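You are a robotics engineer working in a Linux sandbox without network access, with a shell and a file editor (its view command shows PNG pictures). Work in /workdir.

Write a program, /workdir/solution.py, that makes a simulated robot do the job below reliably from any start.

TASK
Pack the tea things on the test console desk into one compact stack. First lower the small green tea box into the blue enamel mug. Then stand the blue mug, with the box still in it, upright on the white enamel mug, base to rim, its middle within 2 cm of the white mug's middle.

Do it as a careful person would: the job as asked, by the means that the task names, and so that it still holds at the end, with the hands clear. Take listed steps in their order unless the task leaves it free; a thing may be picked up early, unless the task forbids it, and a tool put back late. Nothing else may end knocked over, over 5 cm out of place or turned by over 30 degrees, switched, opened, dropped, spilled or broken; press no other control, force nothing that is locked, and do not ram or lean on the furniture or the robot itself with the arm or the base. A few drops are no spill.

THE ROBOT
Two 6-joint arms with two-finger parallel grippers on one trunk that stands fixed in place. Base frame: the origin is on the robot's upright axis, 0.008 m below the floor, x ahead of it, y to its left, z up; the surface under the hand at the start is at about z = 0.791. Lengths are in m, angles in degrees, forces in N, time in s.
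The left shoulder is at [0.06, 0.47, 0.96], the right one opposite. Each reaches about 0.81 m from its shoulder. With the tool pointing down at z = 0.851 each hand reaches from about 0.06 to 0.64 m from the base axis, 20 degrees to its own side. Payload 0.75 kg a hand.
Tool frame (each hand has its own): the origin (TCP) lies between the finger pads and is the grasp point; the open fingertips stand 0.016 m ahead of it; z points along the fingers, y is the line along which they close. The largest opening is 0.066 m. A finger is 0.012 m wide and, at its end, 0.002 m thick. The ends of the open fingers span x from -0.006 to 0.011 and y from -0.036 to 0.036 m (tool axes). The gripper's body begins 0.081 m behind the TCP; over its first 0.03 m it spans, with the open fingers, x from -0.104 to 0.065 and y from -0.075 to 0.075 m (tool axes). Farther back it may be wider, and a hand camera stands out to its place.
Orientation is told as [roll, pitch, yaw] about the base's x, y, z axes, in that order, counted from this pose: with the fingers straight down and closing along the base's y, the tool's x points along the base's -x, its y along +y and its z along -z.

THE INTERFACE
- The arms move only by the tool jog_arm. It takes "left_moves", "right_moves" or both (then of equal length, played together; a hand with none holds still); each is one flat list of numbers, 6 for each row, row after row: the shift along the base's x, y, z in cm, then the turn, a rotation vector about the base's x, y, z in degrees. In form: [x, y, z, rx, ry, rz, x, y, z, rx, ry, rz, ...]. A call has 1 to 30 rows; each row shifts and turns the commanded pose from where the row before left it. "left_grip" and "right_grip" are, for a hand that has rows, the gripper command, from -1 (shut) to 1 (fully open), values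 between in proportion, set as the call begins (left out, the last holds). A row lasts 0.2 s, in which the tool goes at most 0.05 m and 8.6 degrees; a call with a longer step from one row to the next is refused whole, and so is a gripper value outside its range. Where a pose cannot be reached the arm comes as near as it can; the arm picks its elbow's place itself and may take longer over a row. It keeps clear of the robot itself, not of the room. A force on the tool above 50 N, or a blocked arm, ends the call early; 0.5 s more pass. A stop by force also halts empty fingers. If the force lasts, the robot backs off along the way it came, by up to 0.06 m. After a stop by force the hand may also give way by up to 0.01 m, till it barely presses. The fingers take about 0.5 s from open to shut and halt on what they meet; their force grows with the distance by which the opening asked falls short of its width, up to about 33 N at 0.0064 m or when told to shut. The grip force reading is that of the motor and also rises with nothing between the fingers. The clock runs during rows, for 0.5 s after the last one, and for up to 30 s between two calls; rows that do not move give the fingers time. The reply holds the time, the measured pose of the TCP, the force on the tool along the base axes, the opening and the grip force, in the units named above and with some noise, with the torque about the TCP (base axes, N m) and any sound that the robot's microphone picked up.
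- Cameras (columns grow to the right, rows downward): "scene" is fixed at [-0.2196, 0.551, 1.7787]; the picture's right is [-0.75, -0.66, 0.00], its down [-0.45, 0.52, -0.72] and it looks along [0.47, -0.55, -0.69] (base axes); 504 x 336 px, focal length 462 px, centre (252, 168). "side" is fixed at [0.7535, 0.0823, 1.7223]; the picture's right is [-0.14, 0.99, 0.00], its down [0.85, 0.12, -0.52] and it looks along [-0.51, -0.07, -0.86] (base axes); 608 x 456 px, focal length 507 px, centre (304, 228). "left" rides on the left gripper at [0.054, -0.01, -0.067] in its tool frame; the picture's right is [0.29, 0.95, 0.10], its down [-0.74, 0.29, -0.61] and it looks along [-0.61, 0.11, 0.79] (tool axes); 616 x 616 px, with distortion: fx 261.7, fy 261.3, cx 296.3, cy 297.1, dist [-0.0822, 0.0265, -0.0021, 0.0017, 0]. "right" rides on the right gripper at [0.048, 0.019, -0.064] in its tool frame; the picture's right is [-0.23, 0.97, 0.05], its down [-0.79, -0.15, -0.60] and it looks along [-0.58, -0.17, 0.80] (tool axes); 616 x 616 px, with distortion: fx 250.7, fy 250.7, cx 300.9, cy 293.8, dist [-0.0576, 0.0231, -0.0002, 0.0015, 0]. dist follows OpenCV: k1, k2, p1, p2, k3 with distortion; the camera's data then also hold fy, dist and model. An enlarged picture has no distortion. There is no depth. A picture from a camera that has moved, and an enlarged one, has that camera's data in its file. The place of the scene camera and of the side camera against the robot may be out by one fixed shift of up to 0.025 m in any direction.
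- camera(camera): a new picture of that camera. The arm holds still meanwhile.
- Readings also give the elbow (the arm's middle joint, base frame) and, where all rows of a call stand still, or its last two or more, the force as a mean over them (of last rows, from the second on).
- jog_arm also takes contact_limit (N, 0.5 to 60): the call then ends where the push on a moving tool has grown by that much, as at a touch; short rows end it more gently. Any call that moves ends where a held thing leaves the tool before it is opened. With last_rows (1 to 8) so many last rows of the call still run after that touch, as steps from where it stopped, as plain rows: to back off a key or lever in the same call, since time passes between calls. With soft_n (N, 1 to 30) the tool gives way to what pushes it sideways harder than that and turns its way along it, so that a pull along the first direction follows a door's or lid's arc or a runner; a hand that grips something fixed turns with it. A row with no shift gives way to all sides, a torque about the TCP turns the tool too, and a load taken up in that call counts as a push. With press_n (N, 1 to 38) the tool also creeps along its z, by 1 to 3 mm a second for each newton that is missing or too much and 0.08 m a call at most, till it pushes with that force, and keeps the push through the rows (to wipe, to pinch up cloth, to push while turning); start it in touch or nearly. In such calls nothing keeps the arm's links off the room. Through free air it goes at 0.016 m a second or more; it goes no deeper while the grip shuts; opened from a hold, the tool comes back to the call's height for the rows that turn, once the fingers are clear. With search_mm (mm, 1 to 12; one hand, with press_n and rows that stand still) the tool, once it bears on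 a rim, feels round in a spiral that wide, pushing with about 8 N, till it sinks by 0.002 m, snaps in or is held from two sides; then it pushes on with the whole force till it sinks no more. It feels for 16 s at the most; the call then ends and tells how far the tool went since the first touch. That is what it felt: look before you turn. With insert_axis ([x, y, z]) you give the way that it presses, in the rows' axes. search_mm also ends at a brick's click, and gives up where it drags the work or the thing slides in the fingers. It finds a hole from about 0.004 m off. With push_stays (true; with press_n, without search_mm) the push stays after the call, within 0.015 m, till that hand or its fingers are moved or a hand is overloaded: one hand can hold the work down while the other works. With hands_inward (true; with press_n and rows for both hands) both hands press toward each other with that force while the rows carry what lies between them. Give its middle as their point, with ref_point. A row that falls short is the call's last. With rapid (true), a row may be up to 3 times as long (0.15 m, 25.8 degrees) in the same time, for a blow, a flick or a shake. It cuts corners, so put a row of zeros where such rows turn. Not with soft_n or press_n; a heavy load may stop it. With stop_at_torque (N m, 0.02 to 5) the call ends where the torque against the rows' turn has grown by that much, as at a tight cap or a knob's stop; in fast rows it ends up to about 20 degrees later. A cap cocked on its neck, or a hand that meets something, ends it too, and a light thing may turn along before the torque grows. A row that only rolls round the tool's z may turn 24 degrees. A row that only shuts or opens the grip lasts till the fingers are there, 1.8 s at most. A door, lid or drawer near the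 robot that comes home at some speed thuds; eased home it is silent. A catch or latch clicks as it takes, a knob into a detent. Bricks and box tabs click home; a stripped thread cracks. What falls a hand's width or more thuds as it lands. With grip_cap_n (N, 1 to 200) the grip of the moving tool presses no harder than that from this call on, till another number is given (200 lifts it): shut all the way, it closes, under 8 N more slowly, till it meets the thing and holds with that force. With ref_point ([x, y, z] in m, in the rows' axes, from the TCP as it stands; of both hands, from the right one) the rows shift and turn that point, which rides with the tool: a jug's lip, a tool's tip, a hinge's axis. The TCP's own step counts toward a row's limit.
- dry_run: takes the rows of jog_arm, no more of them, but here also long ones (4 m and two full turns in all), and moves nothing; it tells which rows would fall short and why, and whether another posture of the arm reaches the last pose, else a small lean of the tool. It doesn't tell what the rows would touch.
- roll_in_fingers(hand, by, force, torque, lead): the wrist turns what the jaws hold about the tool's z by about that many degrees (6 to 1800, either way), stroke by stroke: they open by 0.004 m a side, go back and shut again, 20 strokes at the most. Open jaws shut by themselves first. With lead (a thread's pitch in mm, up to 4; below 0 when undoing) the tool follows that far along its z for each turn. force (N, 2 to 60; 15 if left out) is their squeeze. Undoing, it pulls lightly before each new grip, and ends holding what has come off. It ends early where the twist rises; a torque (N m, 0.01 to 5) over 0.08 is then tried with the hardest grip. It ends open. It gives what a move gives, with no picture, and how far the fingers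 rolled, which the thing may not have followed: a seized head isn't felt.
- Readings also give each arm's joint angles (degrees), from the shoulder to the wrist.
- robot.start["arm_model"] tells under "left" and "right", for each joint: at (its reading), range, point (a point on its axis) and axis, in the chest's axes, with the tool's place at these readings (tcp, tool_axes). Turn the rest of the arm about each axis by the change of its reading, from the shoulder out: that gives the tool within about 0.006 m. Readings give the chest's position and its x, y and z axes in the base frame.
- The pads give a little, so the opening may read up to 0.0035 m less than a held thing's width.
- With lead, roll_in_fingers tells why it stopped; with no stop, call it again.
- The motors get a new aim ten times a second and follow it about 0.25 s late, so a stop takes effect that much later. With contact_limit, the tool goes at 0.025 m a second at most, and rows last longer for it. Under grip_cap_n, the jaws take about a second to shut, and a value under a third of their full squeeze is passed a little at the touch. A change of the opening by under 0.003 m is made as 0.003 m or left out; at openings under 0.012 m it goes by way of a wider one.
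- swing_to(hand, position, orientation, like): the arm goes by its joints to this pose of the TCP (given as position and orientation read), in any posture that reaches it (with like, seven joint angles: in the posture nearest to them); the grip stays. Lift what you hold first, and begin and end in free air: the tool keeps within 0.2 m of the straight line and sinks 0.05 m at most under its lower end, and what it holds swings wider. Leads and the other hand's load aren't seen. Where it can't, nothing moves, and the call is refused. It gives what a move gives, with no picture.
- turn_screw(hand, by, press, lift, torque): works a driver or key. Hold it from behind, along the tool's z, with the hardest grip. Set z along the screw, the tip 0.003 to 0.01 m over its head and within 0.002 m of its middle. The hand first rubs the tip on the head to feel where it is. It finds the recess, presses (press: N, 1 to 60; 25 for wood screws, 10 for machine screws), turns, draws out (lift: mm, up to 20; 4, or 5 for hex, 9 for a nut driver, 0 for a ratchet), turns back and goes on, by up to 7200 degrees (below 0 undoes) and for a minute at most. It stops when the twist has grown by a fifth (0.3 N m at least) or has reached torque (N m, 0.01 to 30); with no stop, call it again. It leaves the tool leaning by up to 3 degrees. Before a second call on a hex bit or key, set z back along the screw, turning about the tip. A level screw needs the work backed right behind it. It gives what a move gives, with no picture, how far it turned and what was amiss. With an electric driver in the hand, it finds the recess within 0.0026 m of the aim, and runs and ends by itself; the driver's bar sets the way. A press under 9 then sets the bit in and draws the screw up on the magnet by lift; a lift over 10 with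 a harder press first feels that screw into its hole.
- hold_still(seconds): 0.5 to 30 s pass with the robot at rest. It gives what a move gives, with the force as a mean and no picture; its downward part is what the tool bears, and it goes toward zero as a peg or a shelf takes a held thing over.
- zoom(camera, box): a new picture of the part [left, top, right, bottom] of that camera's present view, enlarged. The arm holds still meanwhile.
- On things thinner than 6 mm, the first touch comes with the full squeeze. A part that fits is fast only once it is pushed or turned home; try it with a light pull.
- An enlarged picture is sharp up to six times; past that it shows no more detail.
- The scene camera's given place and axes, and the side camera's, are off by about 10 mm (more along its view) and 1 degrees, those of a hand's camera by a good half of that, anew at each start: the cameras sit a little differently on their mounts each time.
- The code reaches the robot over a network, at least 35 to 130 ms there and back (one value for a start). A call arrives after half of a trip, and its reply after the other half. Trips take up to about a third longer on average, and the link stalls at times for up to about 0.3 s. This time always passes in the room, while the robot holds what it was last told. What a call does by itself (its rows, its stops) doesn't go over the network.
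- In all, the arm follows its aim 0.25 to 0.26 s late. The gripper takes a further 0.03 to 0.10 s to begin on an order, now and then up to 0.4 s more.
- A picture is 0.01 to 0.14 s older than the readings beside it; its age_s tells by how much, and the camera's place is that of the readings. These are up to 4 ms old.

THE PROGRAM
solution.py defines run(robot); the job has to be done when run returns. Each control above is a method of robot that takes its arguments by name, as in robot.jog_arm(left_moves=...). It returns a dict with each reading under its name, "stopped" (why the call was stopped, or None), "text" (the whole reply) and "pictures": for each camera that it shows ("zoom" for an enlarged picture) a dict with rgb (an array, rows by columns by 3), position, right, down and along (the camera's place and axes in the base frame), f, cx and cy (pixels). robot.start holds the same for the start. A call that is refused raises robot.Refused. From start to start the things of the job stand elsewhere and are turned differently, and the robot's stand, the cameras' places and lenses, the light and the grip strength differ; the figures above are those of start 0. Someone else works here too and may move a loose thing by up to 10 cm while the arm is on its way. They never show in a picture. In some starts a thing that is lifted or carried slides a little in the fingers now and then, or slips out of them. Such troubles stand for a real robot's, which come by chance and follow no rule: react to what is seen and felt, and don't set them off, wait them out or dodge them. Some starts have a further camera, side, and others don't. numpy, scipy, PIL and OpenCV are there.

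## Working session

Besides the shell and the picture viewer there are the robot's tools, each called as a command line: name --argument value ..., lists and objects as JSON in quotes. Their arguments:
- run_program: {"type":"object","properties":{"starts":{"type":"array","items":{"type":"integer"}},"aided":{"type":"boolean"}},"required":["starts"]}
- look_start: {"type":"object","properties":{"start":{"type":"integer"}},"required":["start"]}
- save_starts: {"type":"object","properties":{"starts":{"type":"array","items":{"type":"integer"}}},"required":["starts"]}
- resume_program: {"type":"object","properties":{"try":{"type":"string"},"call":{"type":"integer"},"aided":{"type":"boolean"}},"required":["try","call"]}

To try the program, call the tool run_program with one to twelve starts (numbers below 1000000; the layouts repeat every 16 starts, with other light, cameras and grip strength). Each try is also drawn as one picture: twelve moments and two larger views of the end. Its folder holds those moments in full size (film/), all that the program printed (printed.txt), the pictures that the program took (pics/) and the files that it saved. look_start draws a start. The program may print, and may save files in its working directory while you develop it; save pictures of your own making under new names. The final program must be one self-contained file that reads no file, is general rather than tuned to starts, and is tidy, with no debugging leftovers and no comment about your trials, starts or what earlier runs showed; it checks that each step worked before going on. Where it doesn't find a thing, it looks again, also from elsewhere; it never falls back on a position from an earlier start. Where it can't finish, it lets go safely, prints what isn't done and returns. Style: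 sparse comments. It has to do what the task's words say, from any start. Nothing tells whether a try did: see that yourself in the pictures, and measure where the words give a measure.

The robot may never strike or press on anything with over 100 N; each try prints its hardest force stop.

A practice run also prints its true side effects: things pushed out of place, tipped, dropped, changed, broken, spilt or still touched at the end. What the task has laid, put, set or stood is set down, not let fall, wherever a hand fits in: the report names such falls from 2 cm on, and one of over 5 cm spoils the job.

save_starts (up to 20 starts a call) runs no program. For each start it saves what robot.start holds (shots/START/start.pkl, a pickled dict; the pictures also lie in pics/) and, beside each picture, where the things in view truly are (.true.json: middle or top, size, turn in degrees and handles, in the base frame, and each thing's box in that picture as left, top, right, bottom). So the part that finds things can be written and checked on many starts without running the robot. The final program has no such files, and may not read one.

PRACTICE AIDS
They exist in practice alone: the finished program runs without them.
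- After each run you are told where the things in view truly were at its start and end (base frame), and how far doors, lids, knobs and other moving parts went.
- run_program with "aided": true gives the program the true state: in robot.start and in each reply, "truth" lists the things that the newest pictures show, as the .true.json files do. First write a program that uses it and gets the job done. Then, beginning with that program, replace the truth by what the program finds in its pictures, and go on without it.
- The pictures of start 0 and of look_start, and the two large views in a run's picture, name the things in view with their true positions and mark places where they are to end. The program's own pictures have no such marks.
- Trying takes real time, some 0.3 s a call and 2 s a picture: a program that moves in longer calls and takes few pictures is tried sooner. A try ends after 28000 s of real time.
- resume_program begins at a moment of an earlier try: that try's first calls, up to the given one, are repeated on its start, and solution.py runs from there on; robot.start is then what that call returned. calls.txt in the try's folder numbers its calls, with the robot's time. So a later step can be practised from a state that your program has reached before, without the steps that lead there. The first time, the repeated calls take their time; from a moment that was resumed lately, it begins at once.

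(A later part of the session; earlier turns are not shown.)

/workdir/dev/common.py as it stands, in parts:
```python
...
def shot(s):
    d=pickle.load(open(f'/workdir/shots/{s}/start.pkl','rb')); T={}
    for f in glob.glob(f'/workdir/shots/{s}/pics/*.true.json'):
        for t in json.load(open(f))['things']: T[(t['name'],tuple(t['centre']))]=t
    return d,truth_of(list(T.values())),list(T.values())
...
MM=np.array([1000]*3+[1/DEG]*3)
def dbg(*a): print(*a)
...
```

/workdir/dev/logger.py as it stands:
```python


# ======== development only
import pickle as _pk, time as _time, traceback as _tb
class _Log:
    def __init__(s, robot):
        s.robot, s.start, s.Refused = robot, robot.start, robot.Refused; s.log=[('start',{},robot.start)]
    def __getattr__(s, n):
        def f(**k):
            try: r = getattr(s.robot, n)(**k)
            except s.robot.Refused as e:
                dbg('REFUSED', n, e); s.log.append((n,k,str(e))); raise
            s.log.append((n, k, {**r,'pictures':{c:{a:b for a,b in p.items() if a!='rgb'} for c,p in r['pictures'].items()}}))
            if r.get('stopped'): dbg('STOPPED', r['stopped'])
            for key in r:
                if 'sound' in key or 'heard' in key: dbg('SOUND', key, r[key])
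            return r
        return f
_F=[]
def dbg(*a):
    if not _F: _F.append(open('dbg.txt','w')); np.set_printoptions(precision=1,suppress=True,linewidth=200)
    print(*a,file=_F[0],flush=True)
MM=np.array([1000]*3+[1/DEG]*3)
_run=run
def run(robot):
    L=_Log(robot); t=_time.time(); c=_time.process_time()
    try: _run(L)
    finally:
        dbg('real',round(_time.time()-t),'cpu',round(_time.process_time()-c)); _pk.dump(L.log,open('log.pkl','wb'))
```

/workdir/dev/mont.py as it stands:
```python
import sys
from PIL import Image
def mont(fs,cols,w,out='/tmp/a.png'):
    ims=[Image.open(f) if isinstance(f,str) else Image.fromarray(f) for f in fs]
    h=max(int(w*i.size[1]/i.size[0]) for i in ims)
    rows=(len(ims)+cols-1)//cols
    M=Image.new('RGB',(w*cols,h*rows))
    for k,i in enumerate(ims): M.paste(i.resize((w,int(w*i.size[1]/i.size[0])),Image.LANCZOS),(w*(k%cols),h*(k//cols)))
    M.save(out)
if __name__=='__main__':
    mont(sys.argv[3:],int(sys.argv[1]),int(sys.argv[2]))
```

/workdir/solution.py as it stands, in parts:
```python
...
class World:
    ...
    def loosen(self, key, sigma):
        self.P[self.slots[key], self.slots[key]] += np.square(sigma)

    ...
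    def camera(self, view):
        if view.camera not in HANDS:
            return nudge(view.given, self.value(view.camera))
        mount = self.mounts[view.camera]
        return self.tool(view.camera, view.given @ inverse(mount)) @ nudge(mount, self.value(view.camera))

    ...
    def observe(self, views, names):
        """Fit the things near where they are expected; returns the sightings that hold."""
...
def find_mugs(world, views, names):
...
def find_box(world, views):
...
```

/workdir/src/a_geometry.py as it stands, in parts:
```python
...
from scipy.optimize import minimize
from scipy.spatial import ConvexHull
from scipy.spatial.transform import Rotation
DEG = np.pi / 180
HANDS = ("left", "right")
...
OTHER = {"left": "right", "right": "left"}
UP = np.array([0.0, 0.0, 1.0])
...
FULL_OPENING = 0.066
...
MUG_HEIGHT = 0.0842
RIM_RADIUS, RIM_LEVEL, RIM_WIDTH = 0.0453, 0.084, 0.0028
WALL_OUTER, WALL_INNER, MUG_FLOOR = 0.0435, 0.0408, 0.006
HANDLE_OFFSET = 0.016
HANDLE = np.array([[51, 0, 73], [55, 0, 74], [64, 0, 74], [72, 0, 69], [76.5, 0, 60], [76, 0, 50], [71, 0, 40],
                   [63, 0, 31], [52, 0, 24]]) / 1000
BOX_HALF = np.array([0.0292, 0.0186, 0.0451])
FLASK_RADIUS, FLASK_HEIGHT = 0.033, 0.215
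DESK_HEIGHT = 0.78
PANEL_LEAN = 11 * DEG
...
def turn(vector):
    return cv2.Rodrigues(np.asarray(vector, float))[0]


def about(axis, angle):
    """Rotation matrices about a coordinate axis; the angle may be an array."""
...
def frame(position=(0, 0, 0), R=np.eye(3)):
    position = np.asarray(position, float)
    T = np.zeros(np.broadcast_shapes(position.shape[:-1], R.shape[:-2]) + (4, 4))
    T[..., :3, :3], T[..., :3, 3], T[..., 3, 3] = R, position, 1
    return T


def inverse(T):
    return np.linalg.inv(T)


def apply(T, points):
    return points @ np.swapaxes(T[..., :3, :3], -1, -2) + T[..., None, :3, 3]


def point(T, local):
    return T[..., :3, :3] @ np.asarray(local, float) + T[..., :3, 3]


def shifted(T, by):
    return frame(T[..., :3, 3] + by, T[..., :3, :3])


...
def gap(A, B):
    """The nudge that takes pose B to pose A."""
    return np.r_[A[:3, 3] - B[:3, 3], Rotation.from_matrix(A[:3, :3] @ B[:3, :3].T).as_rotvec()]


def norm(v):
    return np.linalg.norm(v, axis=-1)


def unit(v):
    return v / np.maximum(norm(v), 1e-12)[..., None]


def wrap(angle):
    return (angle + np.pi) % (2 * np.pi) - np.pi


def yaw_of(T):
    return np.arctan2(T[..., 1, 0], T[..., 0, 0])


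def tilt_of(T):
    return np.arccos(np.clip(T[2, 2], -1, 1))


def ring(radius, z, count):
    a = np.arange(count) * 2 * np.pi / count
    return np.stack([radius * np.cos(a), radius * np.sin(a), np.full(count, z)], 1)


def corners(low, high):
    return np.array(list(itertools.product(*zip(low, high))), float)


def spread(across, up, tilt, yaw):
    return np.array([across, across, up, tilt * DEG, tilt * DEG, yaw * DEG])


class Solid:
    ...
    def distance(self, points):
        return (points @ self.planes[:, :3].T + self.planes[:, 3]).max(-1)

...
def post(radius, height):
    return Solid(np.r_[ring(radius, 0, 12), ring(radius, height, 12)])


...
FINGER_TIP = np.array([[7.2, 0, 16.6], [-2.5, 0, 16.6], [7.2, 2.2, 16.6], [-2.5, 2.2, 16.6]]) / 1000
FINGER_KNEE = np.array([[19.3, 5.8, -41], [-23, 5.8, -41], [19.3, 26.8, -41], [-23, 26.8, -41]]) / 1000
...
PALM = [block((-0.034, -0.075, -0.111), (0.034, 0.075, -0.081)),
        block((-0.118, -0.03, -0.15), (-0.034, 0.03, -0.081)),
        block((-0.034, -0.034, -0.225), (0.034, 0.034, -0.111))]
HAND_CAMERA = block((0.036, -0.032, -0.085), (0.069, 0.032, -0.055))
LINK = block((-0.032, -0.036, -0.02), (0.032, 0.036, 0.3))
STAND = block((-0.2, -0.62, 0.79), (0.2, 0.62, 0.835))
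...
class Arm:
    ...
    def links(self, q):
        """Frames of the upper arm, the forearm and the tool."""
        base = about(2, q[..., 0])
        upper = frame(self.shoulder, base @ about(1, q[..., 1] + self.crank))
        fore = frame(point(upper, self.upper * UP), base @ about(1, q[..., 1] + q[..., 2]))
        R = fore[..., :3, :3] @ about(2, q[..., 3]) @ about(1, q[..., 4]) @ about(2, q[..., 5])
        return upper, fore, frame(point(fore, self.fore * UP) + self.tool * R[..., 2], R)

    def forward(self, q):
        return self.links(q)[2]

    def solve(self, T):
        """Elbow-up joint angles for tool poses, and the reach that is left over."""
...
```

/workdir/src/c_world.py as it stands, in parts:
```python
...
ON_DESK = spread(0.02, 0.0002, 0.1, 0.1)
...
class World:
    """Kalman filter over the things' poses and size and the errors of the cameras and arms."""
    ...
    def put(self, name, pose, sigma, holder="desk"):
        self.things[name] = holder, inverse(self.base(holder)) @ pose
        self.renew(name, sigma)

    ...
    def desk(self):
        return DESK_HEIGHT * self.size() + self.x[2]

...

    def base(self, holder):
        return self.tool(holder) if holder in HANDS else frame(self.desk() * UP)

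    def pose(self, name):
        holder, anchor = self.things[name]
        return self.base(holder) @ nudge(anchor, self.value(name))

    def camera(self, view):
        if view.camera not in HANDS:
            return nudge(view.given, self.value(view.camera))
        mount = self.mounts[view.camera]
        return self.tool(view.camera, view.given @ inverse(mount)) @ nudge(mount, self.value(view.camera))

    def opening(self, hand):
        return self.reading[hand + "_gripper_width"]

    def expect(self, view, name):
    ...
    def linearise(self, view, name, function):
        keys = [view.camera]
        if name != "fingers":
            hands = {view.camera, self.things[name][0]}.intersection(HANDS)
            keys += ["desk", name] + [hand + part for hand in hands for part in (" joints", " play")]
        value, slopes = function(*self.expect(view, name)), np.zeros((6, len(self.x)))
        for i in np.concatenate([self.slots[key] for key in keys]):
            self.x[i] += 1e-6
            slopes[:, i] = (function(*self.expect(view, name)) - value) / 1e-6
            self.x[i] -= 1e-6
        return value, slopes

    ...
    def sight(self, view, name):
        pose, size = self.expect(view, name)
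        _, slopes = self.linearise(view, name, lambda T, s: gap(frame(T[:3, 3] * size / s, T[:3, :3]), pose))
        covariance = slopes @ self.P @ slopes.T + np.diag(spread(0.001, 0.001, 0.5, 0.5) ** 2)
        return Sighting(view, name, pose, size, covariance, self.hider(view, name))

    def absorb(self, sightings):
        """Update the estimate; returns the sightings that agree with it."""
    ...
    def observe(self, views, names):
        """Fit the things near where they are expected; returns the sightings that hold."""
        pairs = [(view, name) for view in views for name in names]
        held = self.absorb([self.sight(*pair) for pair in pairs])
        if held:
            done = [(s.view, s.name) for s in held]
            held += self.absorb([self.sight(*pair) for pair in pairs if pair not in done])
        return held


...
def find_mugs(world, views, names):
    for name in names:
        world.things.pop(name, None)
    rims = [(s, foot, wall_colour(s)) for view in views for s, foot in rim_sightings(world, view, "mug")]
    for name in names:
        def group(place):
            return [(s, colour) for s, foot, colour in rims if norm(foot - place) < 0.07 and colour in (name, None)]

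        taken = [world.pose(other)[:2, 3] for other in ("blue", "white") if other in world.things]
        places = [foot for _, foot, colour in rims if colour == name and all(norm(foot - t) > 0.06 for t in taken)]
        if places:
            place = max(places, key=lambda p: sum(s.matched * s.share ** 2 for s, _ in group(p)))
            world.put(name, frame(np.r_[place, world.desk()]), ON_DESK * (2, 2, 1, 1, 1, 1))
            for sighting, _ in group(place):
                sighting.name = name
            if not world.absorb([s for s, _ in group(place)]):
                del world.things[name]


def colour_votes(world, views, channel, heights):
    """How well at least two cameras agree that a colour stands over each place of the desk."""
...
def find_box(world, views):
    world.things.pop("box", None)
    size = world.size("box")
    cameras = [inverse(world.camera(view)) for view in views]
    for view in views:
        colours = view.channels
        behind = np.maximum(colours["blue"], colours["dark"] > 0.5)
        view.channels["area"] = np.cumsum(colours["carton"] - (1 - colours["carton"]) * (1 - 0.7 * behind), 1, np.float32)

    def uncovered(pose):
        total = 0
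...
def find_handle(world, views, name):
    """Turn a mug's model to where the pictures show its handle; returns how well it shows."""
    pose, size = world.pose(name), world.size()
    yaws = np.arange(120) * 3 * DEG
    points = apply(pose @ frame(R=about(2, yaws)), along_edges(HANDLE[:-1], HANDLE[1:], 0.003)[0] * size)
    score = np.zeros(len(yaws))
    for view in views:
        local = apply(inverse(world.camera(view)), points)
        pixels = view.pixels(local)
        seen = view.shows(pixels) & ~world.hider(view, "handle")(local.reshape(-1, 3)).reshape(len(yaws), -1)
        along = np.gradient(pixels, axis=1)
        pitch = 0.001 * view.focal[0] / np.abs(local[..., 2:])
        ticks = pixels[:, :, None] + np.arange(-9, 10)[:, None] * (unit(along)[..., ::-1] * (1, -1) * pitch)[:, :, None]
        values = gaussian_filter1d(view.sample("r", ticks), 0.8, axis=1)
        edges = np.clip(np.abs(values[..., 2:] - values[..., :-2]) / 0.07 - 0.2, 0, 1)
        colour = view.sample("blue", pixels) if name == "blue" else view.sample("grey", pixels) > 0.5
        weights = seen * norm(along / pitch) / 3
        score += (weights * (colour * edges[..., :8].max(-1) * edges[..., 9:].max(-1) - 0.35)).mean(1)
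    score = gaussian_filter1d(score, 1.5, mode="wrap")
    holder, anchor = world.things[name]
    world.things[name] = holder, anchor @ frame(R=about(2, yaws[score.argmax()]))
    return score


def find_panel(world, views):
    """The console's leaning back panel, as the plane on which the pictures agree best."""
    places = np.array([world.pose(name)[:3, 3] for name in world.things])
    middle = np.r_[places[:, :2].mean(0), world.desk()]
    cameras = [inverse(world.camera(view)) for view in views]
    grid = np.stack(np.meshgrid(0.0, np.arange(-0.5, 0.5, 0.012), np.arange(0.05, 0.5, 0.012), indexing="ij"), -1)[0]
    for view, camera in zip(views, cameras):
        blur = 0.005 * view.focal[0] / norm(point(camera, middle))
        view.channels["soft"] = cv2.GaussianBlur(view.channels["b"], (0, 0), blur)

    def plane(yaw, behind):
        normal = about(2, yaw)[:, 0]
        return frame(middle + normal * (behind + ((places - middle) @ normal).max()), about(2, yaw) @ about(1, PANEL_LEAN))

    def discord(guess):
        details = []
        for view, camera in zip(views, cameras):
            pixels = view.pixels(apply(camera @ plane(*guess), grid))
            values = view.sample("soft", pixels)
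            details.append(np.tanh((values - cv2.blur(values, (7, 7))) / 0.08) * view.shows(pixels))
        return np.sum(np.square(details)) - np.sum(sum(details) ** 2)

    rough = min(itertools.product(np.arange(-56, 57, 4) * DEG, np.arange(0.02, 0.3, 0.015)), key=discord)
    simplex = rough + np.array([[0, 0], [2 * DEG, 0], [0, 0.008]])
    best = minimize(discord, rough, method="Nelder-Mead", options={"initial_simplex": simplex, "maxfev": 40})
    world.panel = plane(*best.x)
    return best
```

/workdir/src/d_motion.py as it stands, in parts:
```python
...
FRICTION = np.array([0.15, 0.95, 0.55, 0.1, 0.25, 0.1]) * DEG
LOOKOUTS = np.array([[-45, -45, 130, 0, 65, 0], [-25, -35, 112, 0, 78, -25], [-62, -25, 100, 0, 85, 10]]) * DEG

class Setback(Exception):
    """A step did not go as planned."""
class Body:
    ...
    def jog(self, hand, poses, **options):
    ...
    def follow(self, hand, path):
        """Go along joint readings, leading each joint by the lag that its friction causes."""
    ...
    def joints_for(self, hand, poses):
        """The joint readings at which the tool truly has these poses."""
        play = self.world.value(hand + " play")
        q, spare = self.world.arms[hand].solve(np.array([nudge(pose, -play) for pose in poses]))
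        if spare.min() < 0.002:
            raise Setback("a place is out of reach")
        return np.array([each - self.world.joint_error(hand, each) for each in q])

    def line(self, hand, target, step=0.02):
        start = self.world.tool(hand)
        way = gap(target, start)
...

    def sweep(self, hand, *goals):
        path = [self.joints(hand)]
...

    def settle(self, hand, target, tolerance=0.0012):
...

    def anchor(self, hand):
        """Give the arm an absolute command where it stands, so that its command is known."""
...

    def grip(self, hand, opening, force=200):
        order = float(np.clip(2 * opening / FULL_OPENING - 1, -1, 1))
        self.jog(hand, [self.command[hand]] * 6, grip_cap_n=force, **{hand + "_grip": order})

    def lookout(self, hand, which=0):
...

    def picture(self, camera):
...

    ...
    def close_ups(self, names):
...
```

```bash
cd /workdir && python3 - <<'EOF'
p='src/c_world.py'; s=open(p).read()
s=s.replace('''    def base(self, holder):
        return self.tool(holder) if holder in HANDS else frame(self.desk() * UP)
''','''    def base(self, holder):
        if holder == "desk":
            return frame(self.desk() * UP)
        return self.tool(holder) if holder in HANDS else self.pose(holder)

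    def chain(self, name):
        """The thing and, in turn, whatever bears it."""
        return [name] + (self.chain(self.things[name][0]) if name in self.things else [])

    def borne_by(self, holder):
        return [name for name in self.things if holder in self.chain(name)]

    def forget(self, name):
        for each in self.borne_by(name):
            del self.things[each]
''')
s=s.replace('''            hands = {view.camera, self.things[name][0]}.intersection(HANDS)
            keys += ["desk", name] + [hand + part for hand in hands for part in (" joints", " play")]
''','''            *things, holder = self.chain(name)
            hands = {view.camera, holder}.intersection(HANDS)
            keys += ["desk"] + things + [hand + part for hand in hands for part in (" joints", " play")]
''')
s=s.replace('''        """Fit the things near where they are expected; returns the sightings that hold."""
        pairs = [(view, name) for view in views for name in names]
        held = self.absorb([self.sight(*pair) for pair in pairs])
        if held:
            done = [(s.view, s.name) for s in held]
            held += self.absorb([self.sight(*pair) for pair in pairs if pair not in done])
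        return held
''','''        """Fit the things near where they are expected; returns those that are not there."""
        def found(name, among):
            expected = sum(s.expected for s in sightings if s.name == name)
            return sum(s.matched for s in among if s.name == name and s.good) / max(expected, 1)

        sightings = [self.sight(view, name) for view in views for name in names]
        held = self.absorb([s for s in sightings if found(s.name, sightings) > 0.3])
        if held:
            held += self.absorb([self.sight(s.view, s.name) for s in sightings if s not in held and found(s.name, held) > 0])
        dbg_sightings(self, sightings, held)  #D
        return [name for name in names if found(name, held) < 0.45]
''')
s=s.replace('''        world.things.pop(name, None)
    rims''','''        world.forget(name)
    rims''')
s=s.replace('''    world.things.pop("box", None)
''','''    world.forget("box")
''')
s=s.replace('''    return score


def find_panel''','''    dbg("handle", name, round(score.max(), 2), round(np.roll(score, -score.argmax())[10:-10].max(), 2))  #D
    return score.max()


def find_flasks(world, views):
    votes = colour_votes(world, views, "tea", (0.015, 0.03, 0.045))
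    dbg("flask", [(f * 1000, round(float(v), 2)) for f, v in votes])  #D
    world.flasks = [foot for foot, value in votes[:1] if value > 0.5]


def find_panel''')
s=s.replace('''    return best

''','''    dbg("panel", round(best.x[0] / DEG, 1), round(world.panel[:3, 3] @ about(2, best.x[0])[:, 0], 3), round(best.fun))  #D


''')
open(p,'w').write(s)
EOF
cat > src/e_plan.py <<'EOF'
# ---------------------------------------------------------------- planning

CLUTTER_HEIGHT = 0.03
PAD = np.array([0.002, 0.0, 0.009])
BOX_DEPTH, RIM_DEPTH = 0.02, 0.016
BOX_ROOM, RIM_OPENING = 0.02, 0.018
HOVER = 0.05


def lattice(solid, step=0.035):
    low, high = solid.vertices.min(0), solid.vertices.max(0)
    return np.array(list(itertools.product(*map(np.linspace, low, high, ((high - low) // step + 2).astype(int)))))


BULK_POINTS = np.concatenate([lattice(solid) for solid in PALM + [HAND_CAMERA]])
FOREARM_POINTS = lattice(LINK, 0.08)
MUG_POINTS = np.r_[ring(WALL_OUTER, 0, 10), ring(RIM_RADIUS, MUG_HEIGHT, 10), HANDLE[2::2]]


def finger_points(opening):
    finger = np.linspace(FINGER_TIP, FINGER_KNEE, 6).reshape(-1, 3) + (0, opening / 2, 0)
    return np.r_[finger, finger * (1, -1, 1)]


def thing_points(world, name):
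    return (corners(-BOX_HALF, BOX_HALF) if name == "box" else MUG_POINTS) * world.size(name)


def clearance(world, points, things, floor=CLUTTER_HEIGHT):
    """Least distance of each set of points from the furniture, the flask and the named things."""
    size = world.size()

    def upright(foot, radius, height):
        return np.maximum(norm(points[..., :2] - foot[:2]) - radius * size, points[..., 2] - foot[2] - height * size)

    gaps = [points[..., 2] - world.desk() - floor, (world.panel[:3, 3] - points) @ world.panel[:3, 0], STAND.distance(points)]
    gaps += [upright(foot, FLASK_RADIUS, FLASK_HEIGHT) for foot in world.flasks]
    for name in things:
        pose = world.pose(name)
        if name == "box":
            gaps.append((np.abs((points - pose[:3, 3]) @ pose[:3, :3]) - BOX_HALF * size).max(-1))
        else:
            gaps += [upright(pose[:3, 3], RIM_RADIUS, MUG_HEIGHT), upright(point(pose, (0.064 * size, 0, 0)), 0.017, 0.078)]
    return np.min(gaps, axis=(0, -1))


def barrier(value, easy, hard):
    """A cost that begins where a value falls under `easy` and forbids going under `hard`."""
    return np.where(value < hard, np.inf, ((easy - value) / (easy - hard)).clip(0) ** 2)


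def reach_cost(arm, q, spare):
    slack = np.minimum(q - arm.limits[:, 0], arm.limits[:, 1] - q).min(-1)
    return 3 * barrier(spare, 0.045, 0.01) + 2 * barrier(slack, 25 * DEG, 7 * DEG) + 2 * barrier(q[..., 4], 35 * DEG, 12 * DEG)


def posture_cost(world, hand, tools, rise, moved, touched):
    """Cost of working at these tool poses and of coming down to them."""
    arm, flat = world.arms[hand], tools.reshape(-1, 4, 4)
    q, spare = arm.solve(flat)
    cost = np.maximum(reach_cost(arm, q, spare), reach_cost(arm, *arm.solve(shifted(flat, rise * UP))))
    cost += 3 * barrier(-flat[:, 2, 2], 1.05, 0.55)
    able = np.isfinite(cost)
    things = [name for name in world.things if name not in moved]
    bulk = np.concatenate([apply(flat[able], BULK_POINTS), apply(arm.links(q[able])[1], FOREARM_POINTS)], 1)
    cost[able] += 8 * barrier(clearance(world, bulk, things), 0.035, 0.006)
    cost[able] += 2 * barrier(bulk[..., 2].min(-1) - world.desk(), 0.12, 0.03)
    fingers = apply(flat[able], finger_points(0.055 if "box" in touched[:1] else RIM_OPENING))
    cost[able] += 3 * barrier(clearance(world, fingers, set(things) - set(touched), -1), 0.015, 0.001)
    return cost.reshape(tools.shape[:-2])


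def pinch(contact, closing, pitch):
    """The tool pose with the pads at a point, closing along a line and leaning about it."""
    across = unit(np.cross(closing, -UP))
    R = np.stack([across, closing, np.cross(across, closing)], 1) @ about(1, pitch)
    return frame(contact - R @ PAD, R)


class Grasp:
    """Where the tool goes in a thing's axes, and where the thing then sits in the tool's axes."""

    def __init__(self, pose, tool, width, cost, roll=0.0):
        self.held = inverse(tool) @ pose
        self.tool = inverse(self.held) @ frame(PAD, about(0, roll)) @ frame(-PAD)
        self.width, self.cost = width, cost


def box_grasps(world):
    half, grasps = BOX_HALF * world.size("box"), []
    pose = world.pose("box")
    for axis, sign, pitch, roll in itertools.product((0, 1), (1, -1), np.arange(-50, 51, 10) * DEG, np.arange(-16, 17, 8) * DEG):
        upright = pose[2, 2] > 0.7
        if abs(pose[2, axis]) < 0.4 and (axis == 1 if upright else roll == 0):
            tool = pinch(point(pose, (half[2] - BOX_DEPTH) * UP), sign * pose[:3, axis], pitch)
            grasps.append(Grasp(pose, tool, 2 * half[axis], 0.25 * abs(roll) / DEG, roll))
    return grasps


def rim_grasps(world, pose, angles):
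    """Grasps of the blue mug's wall, at these angles from its handle."""
    size, grasps = world.size(), []
    for angle, sign, pitch in itertools.product(angles, (1, -1), np.arange(-40, 41, 10) * DEG):
        outward = about(2, angle)[:, 0]
        contact = outward * (WALL_OUTER + WALL_INNER) / 2 * size + (MUG_HEIGHT * size - RIM_DEPTH) * UP
        tool = pinch(point(pose, contact), sign * pose[:3, :3] @ outward, pitch)
        grasps.append(Grasp(pose, tool, WALL_OUTER - WALL_INNER, 2 * barrier(abs(wrap(angle)), 60 * DEG, 32 * DEG)))
    return grasps


def rim_grasps_beside_box(world, pose):
    box = inverse(world.pose("blue")) @ world.pose("box")
    grasps = rim_grasps(world, pose, yaw_of(box) + np.array([78, 90, 102, -78, -90, -102]) * DEG)
    for grasp in grasps:
        fingers = apply(inverse(box) @ grasp.tool, finger_points(grasp.width))
        grasp.cost += 2 * barrier((np.abs(fingers) - BOX_HALF * world.size("box")).max(-1).min(), 0.008, -0.008)
    return grasps


def stack_goals(world):
    """Poses of the blue mug on the white one, with the handles roughly in line."""
    white = world.pose("white")
    turns = np.arange(-48, 49, 12) * DEG
    return frame(white[:3, 3] + MUG_HEIGHT * world.size() * UP, about(2, yaw_of(white) + turns)), 3 * turns ** 2


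def box_goals(world):
    """Poses of the box in the blue mug, rated by how well the mug can be taken beside it afterwards."""
    blue, angles = world.pose("blue"), np.arange(24) * 15 * DEG
    grasps = rim_grasps(world, blue, angles + np.pi / 2)
    later = np.min([transfer_costs(world, hand, "blue", grasps, *stack_goals(world)).reshape(2, 12, -1).min((0, 2))
                    for hand in HANDS], axis=0)
    centre = (MUG_FLOOR * world.size() + BOX_HALF[2] * world.size("box")) * UP
    return blue @ frame(centre, about(2, angles)), np.tile(later.clip(None, 12), 2)


def rise_over_goal(name):
    return MUG_HEIGHT + 0.015 if name == "box" else 0.03


def place_costs(world, hand, name, held, goals):
    tools = goals @ inverse(held)[:, None]
    return posture_cost(world, hand, tools, rise_over_goal(name), world.borne_by(name), [name, "blue"])


def transfer_costs(world, hand, name, grasps, goals, goal_costs):
    """Cost of each grasp (rows) together with each goal (columns)."""
    tools = world.pose(name) @ np.array([grasp.tool for grasp in grasps])
    pick = posture_cost(world, hand, tools, HOVER, [], [name] + world.borne_by(name)) + [grasp.cost for grasp in grasps]
    costs, able = pick[:, None] + goal_costs, np.isfinite(pick)
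    costs[able] += place_costs(world, hand, name, np.array([grasp.held for grasp in grasps])[able], goals)
    return costs


def plan_transfer(world, name, grasps, goals):
    costs = np.array([transfer_costs(world, hand, name, grasps, *goals) for hand in HANDS])
    hand, grasp, goal = np.unravel_index(costs.argmin(), costs.shape)
    return costs.min(), HANDS[hand], grasps[grasp], goals[0][goal]


def path_clearance(world, hand, tools):
    arm, load = world.arms[hand], world.borne_by(hand)
    things = [name for name in world.things if name not in load]
    local = [BULK_POINTS, finger_points(world.opening(hand))]
    local += [apply(inverse(world.tool(hand)) @ world.pose(name), thing_points(world, name)) for name in load]
    forearm = apply(arm.links(arm.solve(tools)[0])[1], FOREARM_POINTS)
    return clearance(world, np.concatenate([apply(tools, np.concatenate(local)), forearm], 1), things)


def plan_route(world, hand, goal):
    """Tool poses along the clearest of some arched ways to a goal; a load stays level on it."""
    arm, start = world.arms[hand], world.tool(hand)
    first, last = arm.solve(np.array([start, goal]))[0]
    share = np.linspace(0, 1, 25)[:, None]
    progress = share * share * (3 - 2 * share)
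    R = arm.forward(first + progress * (last - first))[:, :3, :3]
    if world.borne_by(hand):
        ups = unit(start[2, :3] + progress * (goal[2, :3] - start[2, :3]))
        R = np.array([turn(np.cross(each @ up, UP)) @ each for each, up in zip(R, ups)])
    straight = start[:3, 3] + progress * (goal[:3, 3] - start[:3, 3])
    sideways = unit(np.cross(UP, goal[:3, 3] - start[:3, 3]))

    def cost(route):
        q, spare = arm.solve(route)
        clear = path_clearance(world, hand, route)
        if np.abs(np.diff(q, axis=0)).max() > 45 * DEG or spare.min() < min(0.01, spare[0], spare[-1]) - 0.002:
            return np.inf
        if (q < arm.limits[:, 0]).any() or (q > arm.limits[:, 1]).any() or clear.min() < min(0.008, clear[0], clear[-1]) - 0.002:
            return np.inf
        return norm(np.diff(route[:, :3, 3], axis=0)).sum() + 100 * np.sum((0.05 - clear).clip(0) ** 2)

    routes = [frame(straight + np.sin(np.pi * share) * (up * UP + side * sideways - back * world.panel[:3, 0]), R)
              for up in (0, 0.03, 0.06, 0.1, 0.15, 0.22) for side in (0, -0.04, 0.04, -0.1, 0.1) for back in (0, 0.04, 0.1)]
    best = min(routes, key=cost)
    if not np.isfinite(cost(best)):
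        raise Setback("no clear way was found")
    dbg("route", hand, path_clearance(world, hand, best)[::2] * 1000)  #D
    return best


EOF
cat > /tmp/t.py <<'EOF'
exec(open('/workdir/dev/common.py').read())
def true_world(s):
    d,T,th=shot(s)
    for k in (16,32):
        if s+k<40:
            _,T2,th2=shot(s+k); th=th+th2
            for n in T2:
                if n not in T:
                    T[n]=T2[n]
    w=World(d); w.x[0]=T['size']-0.96; w.x[2]=T['desk']-DESK_HEIGHT*T['size']
    T['box'][2,3]=T['desk']+BOX_HALF[2]*T['size']
    for n in ('blue','white','box'): w.put(n,T[n],ON_DESK)
    if 'flask' in T: w.flasks=[np.r_[T['flask'][:2],T['desk']]]
    sel=[t for t in th if 'selector' in t['name']]
    if sel:
        a=np.array(sel[0]['axis']); yaw=np.arctan2(a[1],a[0]); w.panel=frame(sel[0]['pivot'],about(2,yaw)@about(1,PANEL_LEAN))
    else:
        kb=[t for t in th if 'keyboard' in t['name']][0]; yaw=((kb['yaw'])%180-90)*DEG
        w.panel=frame(T['box'][:3,3]+about(2,yaw)[:,0]*0.07,about(2,yaw)@about(1,PANEL_LEAN))
    return w
def tilt(T): return round(np.arccos(-T[2,2])/DEG)
if __name__=='__main__':
  for s in range(16):
    try: w=true_world(s)
    except Exception as e: print(s,repr(e)); continue
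    t=time.time()
    c,h,g,goal=plan_transfer(w,'box',box_grasps(w),box_goals(w)); a=f'{s} box {c:.1f} {h} tilt {tilt(w.pose("box")@g.tool)} roll {g.cost*4:.0f}'
    t1=time.time()-t
    w.put('box',goal,ON_DESK,'blue')
    c,h,g,goal=plan_transfer(w,'blue',rim_grasps_beside_box(w,w.pose('blue')),stack_goals(w))
    print(a,f'| mug {c:.1f} {h} tilt {tilt(w.pose("blue")@g.tool)} gc {g.cost:.1f} dyaw {wrap(yaw_of(goal)-yaw_of(w.pose("white")))/DEG:.0f} turn {wrap(yaw_of(goal)-yaw_of(w.pose("blue")))/DEG:.0f}',round(t1,1),round(time.time()-t,1))
EOF
cp /tmp/t.py dev/plansim.py; python3 dev/plansim.py
```

```text
0 box 14.0 right tilt 50 roll 8 | mug 1.3 right tilt 30 gc 0.1 dyaw 12 turn -70 0.1 0.1
1 box 7.8 left tilt 31 roll 8 | mug 3.2 right tilt 40 gc 0.0 dyaw 12 turn -18 0.1 0.1
2 box 3.1 left tilt 20 roll 0 | mug 2.5 right tilt 10 gc 0.2 dyaw 24 turn 96 0.1 0.2
3 box 1.5 left tilt 10 roll 0 | mug 0.6 right tilt 10 gc 0.2 dyaw -12 turn -121 0.1 0.2
4 box 5.1 left tilt 8 roll 8 | mug 2.0 right tilt 30 gc 0.0 dyaw 0 turn 86 0.1 0.1
5 box 2.7 right tilt 30 roll 0 | mug 0.8 right tilt 10 gc 0.2 dyaw 0 turn -46 0.1 0.1
6 box 0.7 left tilt 0 roll 0 | mug 0.5 right tilt 0 gc 0.2 dyaw 0 turn 106 0.1 0.2
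7 box 3.1 left tilt 10 roll 0 | mug 2.9 right tilt 40 gc 0.0 dyaw 0 turn -124 0.1 0.1
8 box inf left tilt 52 roll 16 | mug 2.3 right tilt 20 gc 0.1 dyaw 0 turn 12 0.1 0.1
9 box 10.0 right tilt 34 roll 16 | mug 1.1 right tilt 20 gc 0.1 dyaw 0 turn 161 0.1 0.1
10 IndexError('list index out of range')
11 box 0.5 left tilt 10 roll 0 | mug 0.5 right tilt 20 gc 0.2 dyaw 0 turn -14 0.1 0.2
12 box 3.8 left tilt 30 roll 0 | mug 0.5 right tilt 10 gc 0.2 dyaw 0 turn -155 0.1 0.2
13 IndexError('list index out of range')
14 box 2.8 left tilt 21 roll 8 | mug 0.3 right tilt 10 gc 0.1 dyaw 0 turn -130 0.1 0.2
15 box 0.2 left tilt 0 roll 0 | mug 0.3 left tilt 0 gc 0.2 dyaw 0 turn -119 0.1 0.2
```

```bash
cd /workdir && python3 - <<'EOF'
p='src/d_motion.py'; s=open(p).read()
s=s.replace("LOOKOUTS = np.array([[-45, -45, 130, 0, 65, 0], [-25, -35, 112, 0, 78, -25], [-62, -25, 100, 0, 85, 10]]) * DEG",
"LOOKOUTS = np.array([[-45, -45, 130, 0, 65, 0], [-25, -35, 112, 0, 78, 25], [-65, -10, 88, 0, 88, -20],\n                     [15, -45, 130, 0, 80, 45]]) * DEG")
s=s.replace('''    def grip(self, hand, opening, force=200):
        order = float(np.clip(2 * opening / FULL_OPENING - 1, -1, 1))
        self.jog(hand, [self.command[hand]] * 6,''','''    def grip(self, hand, opening, force=200):
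        order = float(np.clip(2 * opening / FULL_OPENING - 1, -1, 1))
        self.jog(hand, [self.command[hand]] * 7,''')
open(p,'w').write(s)
p='src/e_plan.py'; s=open(p).read()
s=s.replace('''def posture_cost(world, hand, tools, rise, moved, touched):
    """Cost of working at these tool poses and of coming down to them."""''','''def backed_off(tool, rise):
    way = UP - tool[..., :3, 2]
    return shifted(tool, rise * way / way[..., 2:])


def posture_cost(world, hand, tools, above, moved, touched):
    """Cost of working at these tool poses and of coming down to them from those above."""''')
s=s.replace("*arm.solve(shifted(flat, rise * UP))","*arm.solve(above.reshape(-1, 4, 4))")
s=s.replace("tools, rise_over_goal(name), world","tools, shifted(tools, RISE[name] * UP), world")
s=s.replace('''def rise_over_goal(name):
    return MUG_HEIGHT + 0.015 if name == "box" else 0.03


''','')
s=s.replace('''    pick = posture_cost(world, hand, tools, HOVER, [], [name] + world.borne_by(name)) + [grasp.cost for grasp in grasps]
''','''    pick = posture_cost(world, hand, tools, backed_off(tools, HOVER), [], [name] + world.borne_by(name))
    pick += [grasp.cost for grasp in grasps]
''')
s=s.replace("BOX_ROOM, RIM_OPENING = 0.02, 0.018\n",'ROOM = {"box": 0.022, "blue": 0.014}\nRISE = {"box": MUG_HEIGHT + 0.02, "blue": 0.035}\n')
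s=s.replace("else RIM_OPENING","else 0.017")
open(p,'w').write(s)
EOF
cat > src/f_task.py <<'EOF'
# ---------------------------------------------------------------- the job

THINGS = ("blue", "white", "box")
SQUEEZE = {"box": 9, "blue": 200}


class Job(Body):
    def __init__(self, robot):
        super().__init__(robot)
        self.post = {}

    def begin(self):
        for hand in HANDS:
            self.anchor(hand)
            self.line(hand, shifted(self.world.tool(hand), 0.04 * UP))
            self.sweep(hand, self.lookout(hand))
            self.post[hand] = 0
        views = [self.picture(camera) for camera in list(self.whole)]
        self.world.observe([view for view in views if view.camera in HANDS], ["fingers"])
        self.search(THINGS, views)
        find_flasks(self.world, views)
        find_panel(self.world, views)

    def search(self, names, views=None):
        world = self.world
        views = views or [self.picture(camera) for camera in list(self.whole)]
        find_mugs(world, views, [name for name in names if name != "box"])
        if "box" in names or "box" not in world.things:
            find_box(world, views)
        for name in names:
            if name in world.things:
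                close = self.close_ups([name])
                world.observe(close, [name])
                if name != "box":
                    find_handle(world, close, name)
        dbg_state(self)  #D

    def travel(self, hand, goal):
        route = plan_route(self.world, hand, goal)
        self.make_room(hand, route)
        self.post[hand] = None
        self.follow(hand, self.joints_for(hand, route[1:]))

    def make_room(self, hand, route):
        world, idle = self.world, OTHER[hand]

        def cloud(hand, q):
            _, fore, tool = world.arms[hand].links(q)
            tips = np.r_[BULK_POINTS, ring(0.08, 0.03, 8), finger_points(FULL_OPENING)]
            return np.concatenate([apply(tool, tips), apply(fore, FOREARM_POINTS)], -2).reshape(-1, 3)

        busy = cKDTree(cloud(hand, world.arms[hand].solve(route)[0]))
        rooms = [min(busy.query(cloud(idle, self.lookout(idle, k)))[0].min(), 0.07) for k in range(len(LOOKOUTS))]
        which = int(np.argmax(rooms))
        if self.post[idle] != which:
            self.sweep(idle, self.lookout(idle, which))
            self.post[idle] = which

    def withdraw(self, hand):
        self.travel(hand, self.world.arms[hand].forward(self.lookout(hand)))
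        self.post[hand] = 0
        self.grip(hand, FULL_OPENING)

    def watch(self, names):
        lost = self.world.observe(self.close_ups(names), names)
        dbg_state(self)  #D
        return lost

    def pick(self, hand, name, grasp):
        world = self.world

        def target(rise):
            return backed_off(world.pose(name) @ grasp.tool, rise)

        self.grip(hand, grasp.width + ROOM[name])
        self.travel(hand, target(HOVER))
        for rise in (0.032, 0.0, 0.0):
            if self.watch([name]):
                raise Setback(f"the {name} is no longer where it was")
            dbg("pick err", gap(world.tool(hand), target(0)) * MM)  #D
            self.settle(hand, target(rise))
        self.grip(hand, 0, SQUEEZE[name])
        dbg("width", world.opening(hand), grasp.width, world.reading[hand + "_grip_force"])  #D
        world.put(name, world.tool(hand) @ grasp.held, spread(0.003, 0.003, 4, 4), hand)
        self.line(hand, backed_off(world.tool(hand), 0.04), 0.01)
        self.watch(world.borne_by(name))
        dbg("held", gap(inverse(world.tool(hand)) @ world.pose(name), grasp.held) * MM)  #D

    def place(self, hand, name, goals):
        world = self.world

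        def held():
            return inverse(world.tool(hand)) @ world.pose(name)

        poses, costs = goals(world)
        support = "blue" if name == "box" else "white"
        seat = inverse(world.pose(support)) @ poses[(place_costs(world, hand, name, held()[None], poses)[0] + costs).argmin()]

        def target(rise):
            return shifted(world.pose(support) @ seat @ inverse(held()), rise * UP)

        self.travel(hand, target(RISE[name]))
        for rise in (RISE[name] - 0.015, 0.012, -0.002):
            world.loosen(name, spread(0.001, 0.001, 1.5, 1.5))
            if support in self.watch([name, support]) and rise > 0.015:
                self.search([support])
                self.travel(hand, target(RISE[name]))
                self.watch([name, support])
            dbg("place err", gap(world.pose(name), world.pose(support) @ seat) * MM)  #D
            self.line(hand, target(rise), 0.006)
            if rise > 0:
                self.settle(hand, target(rise))
        self.watch([name, support])  #D
        dbg("final err", gap(world.pose(name), world.pose(support) @ seat) * MM)  #D
        self.grip(hand, world.opening(hand) + 0.012)
        world.put(name, world.pose(support) @ seat, spread(0.003, 0.003, 3, 4), "blue" if name == "box" else "desk")
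        self.line(hand, backed_off(world.tool(hand), HOVER), 0.01)
        self.withdraw(hand)
        self.watch(["blue", "box"])

    def work(self):
        world = self.world
        self.begin()
        cost, hand, grasp, _ = plan_transfer(world, "box", box_grasps(world), box_goals(world))
        dbg("plan", cost, hand)  #D
        self.pick(hand, "box", grasp)
        self.place(hand, "box", box_goals)
        cost, hand, grasp, _ = plan_transfer(world, "blue", rim_grasps_beside_box(world, world.pose("blue")), stack_goals(world))
        dbg("plan", cost, hand)  #D
        self.pick(hand, "blue", grasp)
        self.place(hand, "blue", stack_goals)


def run(robot):
    Job(robot).work()
EOF
sed -i 's/from scipy.spatial import ConvexHull/from scipy.spatial import ConvexHull, cKDTree/' src/a_geometry.py
cat > dev/dbg.py <<'EOF'
def dbg_sightings(world,S,held):
    H={(s.view.camera,s.name):s for s in held}
    dbg('  see',' | '.join(n+': '+' '.join(f"{s.view.camera[:2]}{H.get((s.view.camera,n),s).matched}/{H.get((s.view.camera,n),s).expected}{'' if (s.view.camera,n) in H else 'x'}" for s in S if s.name==n) for n in dict.fromkeys(s.name for s in S)))
def dbg_state(job):
    w=job.world
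    dbg('  #%d'%(job.robot.k if 'k' in job.robot.__dict__ else len(job.robot.log)-1),' '.join('%s %s y%.0f t%.1f'%(n,np.round(point(w.pose(n),np.array([HANDLE_OFFSET,0,MUG_HEIGHT/2])*w.size()*(n!='box'))*1000,1),yaw_of(w.pose(n))/DEG,tilt_of(w.pose(n))/DEG) for n in sorted(w.things)),'s%.3f'%w.size())
EOF
echo "exec(open('/workdir/dev/dbg.py').read())" >> dev/common.py
cat > build.sh <<'EOF'
cd /workdir
if [ "$1" = final ]; then cat src/*.py | grep -v '#D$' > solution.py; else cat src/*.py $1 dev/dbg.py dev/logger.py > solution.py; fi
python3 -m py_compile solution.py
EOF
chmod +x build.sh; ./build.sh
```

```text
(no output)
```

run_program --starts '[6,2]' --aided true

```text
start 6: the program crashed; ended at 105 s after 109 calls; force stops 0; side effects: tea tin is still touched; picture: runs/006_start6/film.png
truly, at the start (base frame, m): small tea box middle [0.376, 0.123, 0.768], turned 160.0 degrees; enamel mug middle [0.256, 0.087, 0.766], turned -29.0 degrees; enamel mug middle [0.29, -0.26, 0.766], turned 77.0 degrees; lid middle [0.448, 0.24, 0.889], turned -125.0 degrees; glass tea flask middle [0.448, 0.24, 0.813], turned -125.0 degrees; keyboard middle [0.435, -0.252, 0.74], turned -90.0 degrees
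truly, at the end (base frame, m): small tea box middle [0.242, 0.105, 0.772], turned 1.0 degrees; enamel mug middle [0.253, 0.089, 0.766], turned -34.0 degrees; enamel mug middle [0.29, -0.26, 0.766], turned 77.0 degrees; glass tea flask middle [0.448, 0.24, 0.813], turned -125.0 degrees; lid middle [0.448, 0.24, 0.889], turned -125.0 degrees; keyboard middle [0.435, -0.252, 0.74], turned -90.0 degrees
truly, parts that move: test console line selector turns from 0 (shut) to 120 (open) degrees: 60 at the start, 60 to 60 on the way, 60 at the end; test console log button slides from 0 (shut) to 4 (open) mm: -0 at the start, -0 to -0 on the way, -0 at the end
Traceback (most recent call last):
  File "solution.py", line 1319, in run
    try: _run(L)
         ~~~~^^^
  File "solution.py", line 1286, in run
    Job(robot).work()
    ~~~~~~~~~~~~~~~^^
  File "solution.py", line 1281, in work
    self.pick(hand, "blue", grasp)
    ~~~~~~~~~^^^^^^^^^^^^^^^^^^^^^
  File "solution.py", line 1230, in pick
    raise Setback(f"the {name} is no longer where it was")
<run_path>.Setback: the blue is no longer where it was

start 2: the program ran to its end; ended at 144 s after 148 calls; force stops 0; side effects: none; picture: runs/006_start2/film.png
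truly, at the start (base frame, m): small tea box middle [0.459, 0.099, 0.744], turned 169.0 degrees; enamel mug middle [0.267, 0.041, 0.742], turned -53.0 degrees; enamel mug middle [0.268, -0.205, 0.742], turned 19.0 degrees; lid middle [0.419, 0.261, 0.879], turned -125.0 degrees; glass tea flask middle [0.419, 0.261, 0.797], turned -125.0 degrees; keyboard middle [0.43, -0.233, 0.717], turned -86.0 degrees; test console line selector middle [0.583, -0.327, 0.818], turned to 60.0 degrees (shut 0.0, open 120.0)
truly, at the end (base frame, m): small tea box middle [0.25, -0.209, 0.82], turned 81.0 degrees; enamel mug middle [0.266, -0.203, 0.813], turned 32.0 degrees; enamel mug middle [0.268, -0.206, 0.742], turned 19.0 degrees; lid middle [0.419, 0.261, 0.879], turned -125.0 degrees; glass tea flask middle [0.419, 0.261, 0.797], turned -125.0 degrees; tied red test lead middle [0.3, -0.508, 0.711], turned -61.0 degrees; keyboard middle [0.43, -0.233, 0.717], turned -86.0 degrees; test console line selector middle [0.583, -0.327, 0.818], turned to 60.0 degrees (shut 0.0, open 120.0)
truly, parts that move: test console line selector turns from 0 (shut) to 120 (open) degrees: 60 at the start, 60 to 60 on the way, 60 at the end; test console log button slides from 0 (shut) to 4 (open) mm: -0 at the start, -0 to -0 on the way, -0 at the end; test console print button slides from 0 (shut) to 4 (open) mm: -0 at the start, -0 to -0 on the way, -0 at the end; test console clear button slides from 0 (shut) to 4 (open) mm: -0 at the start, -0 to -0 on the way, -0 at the end
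```

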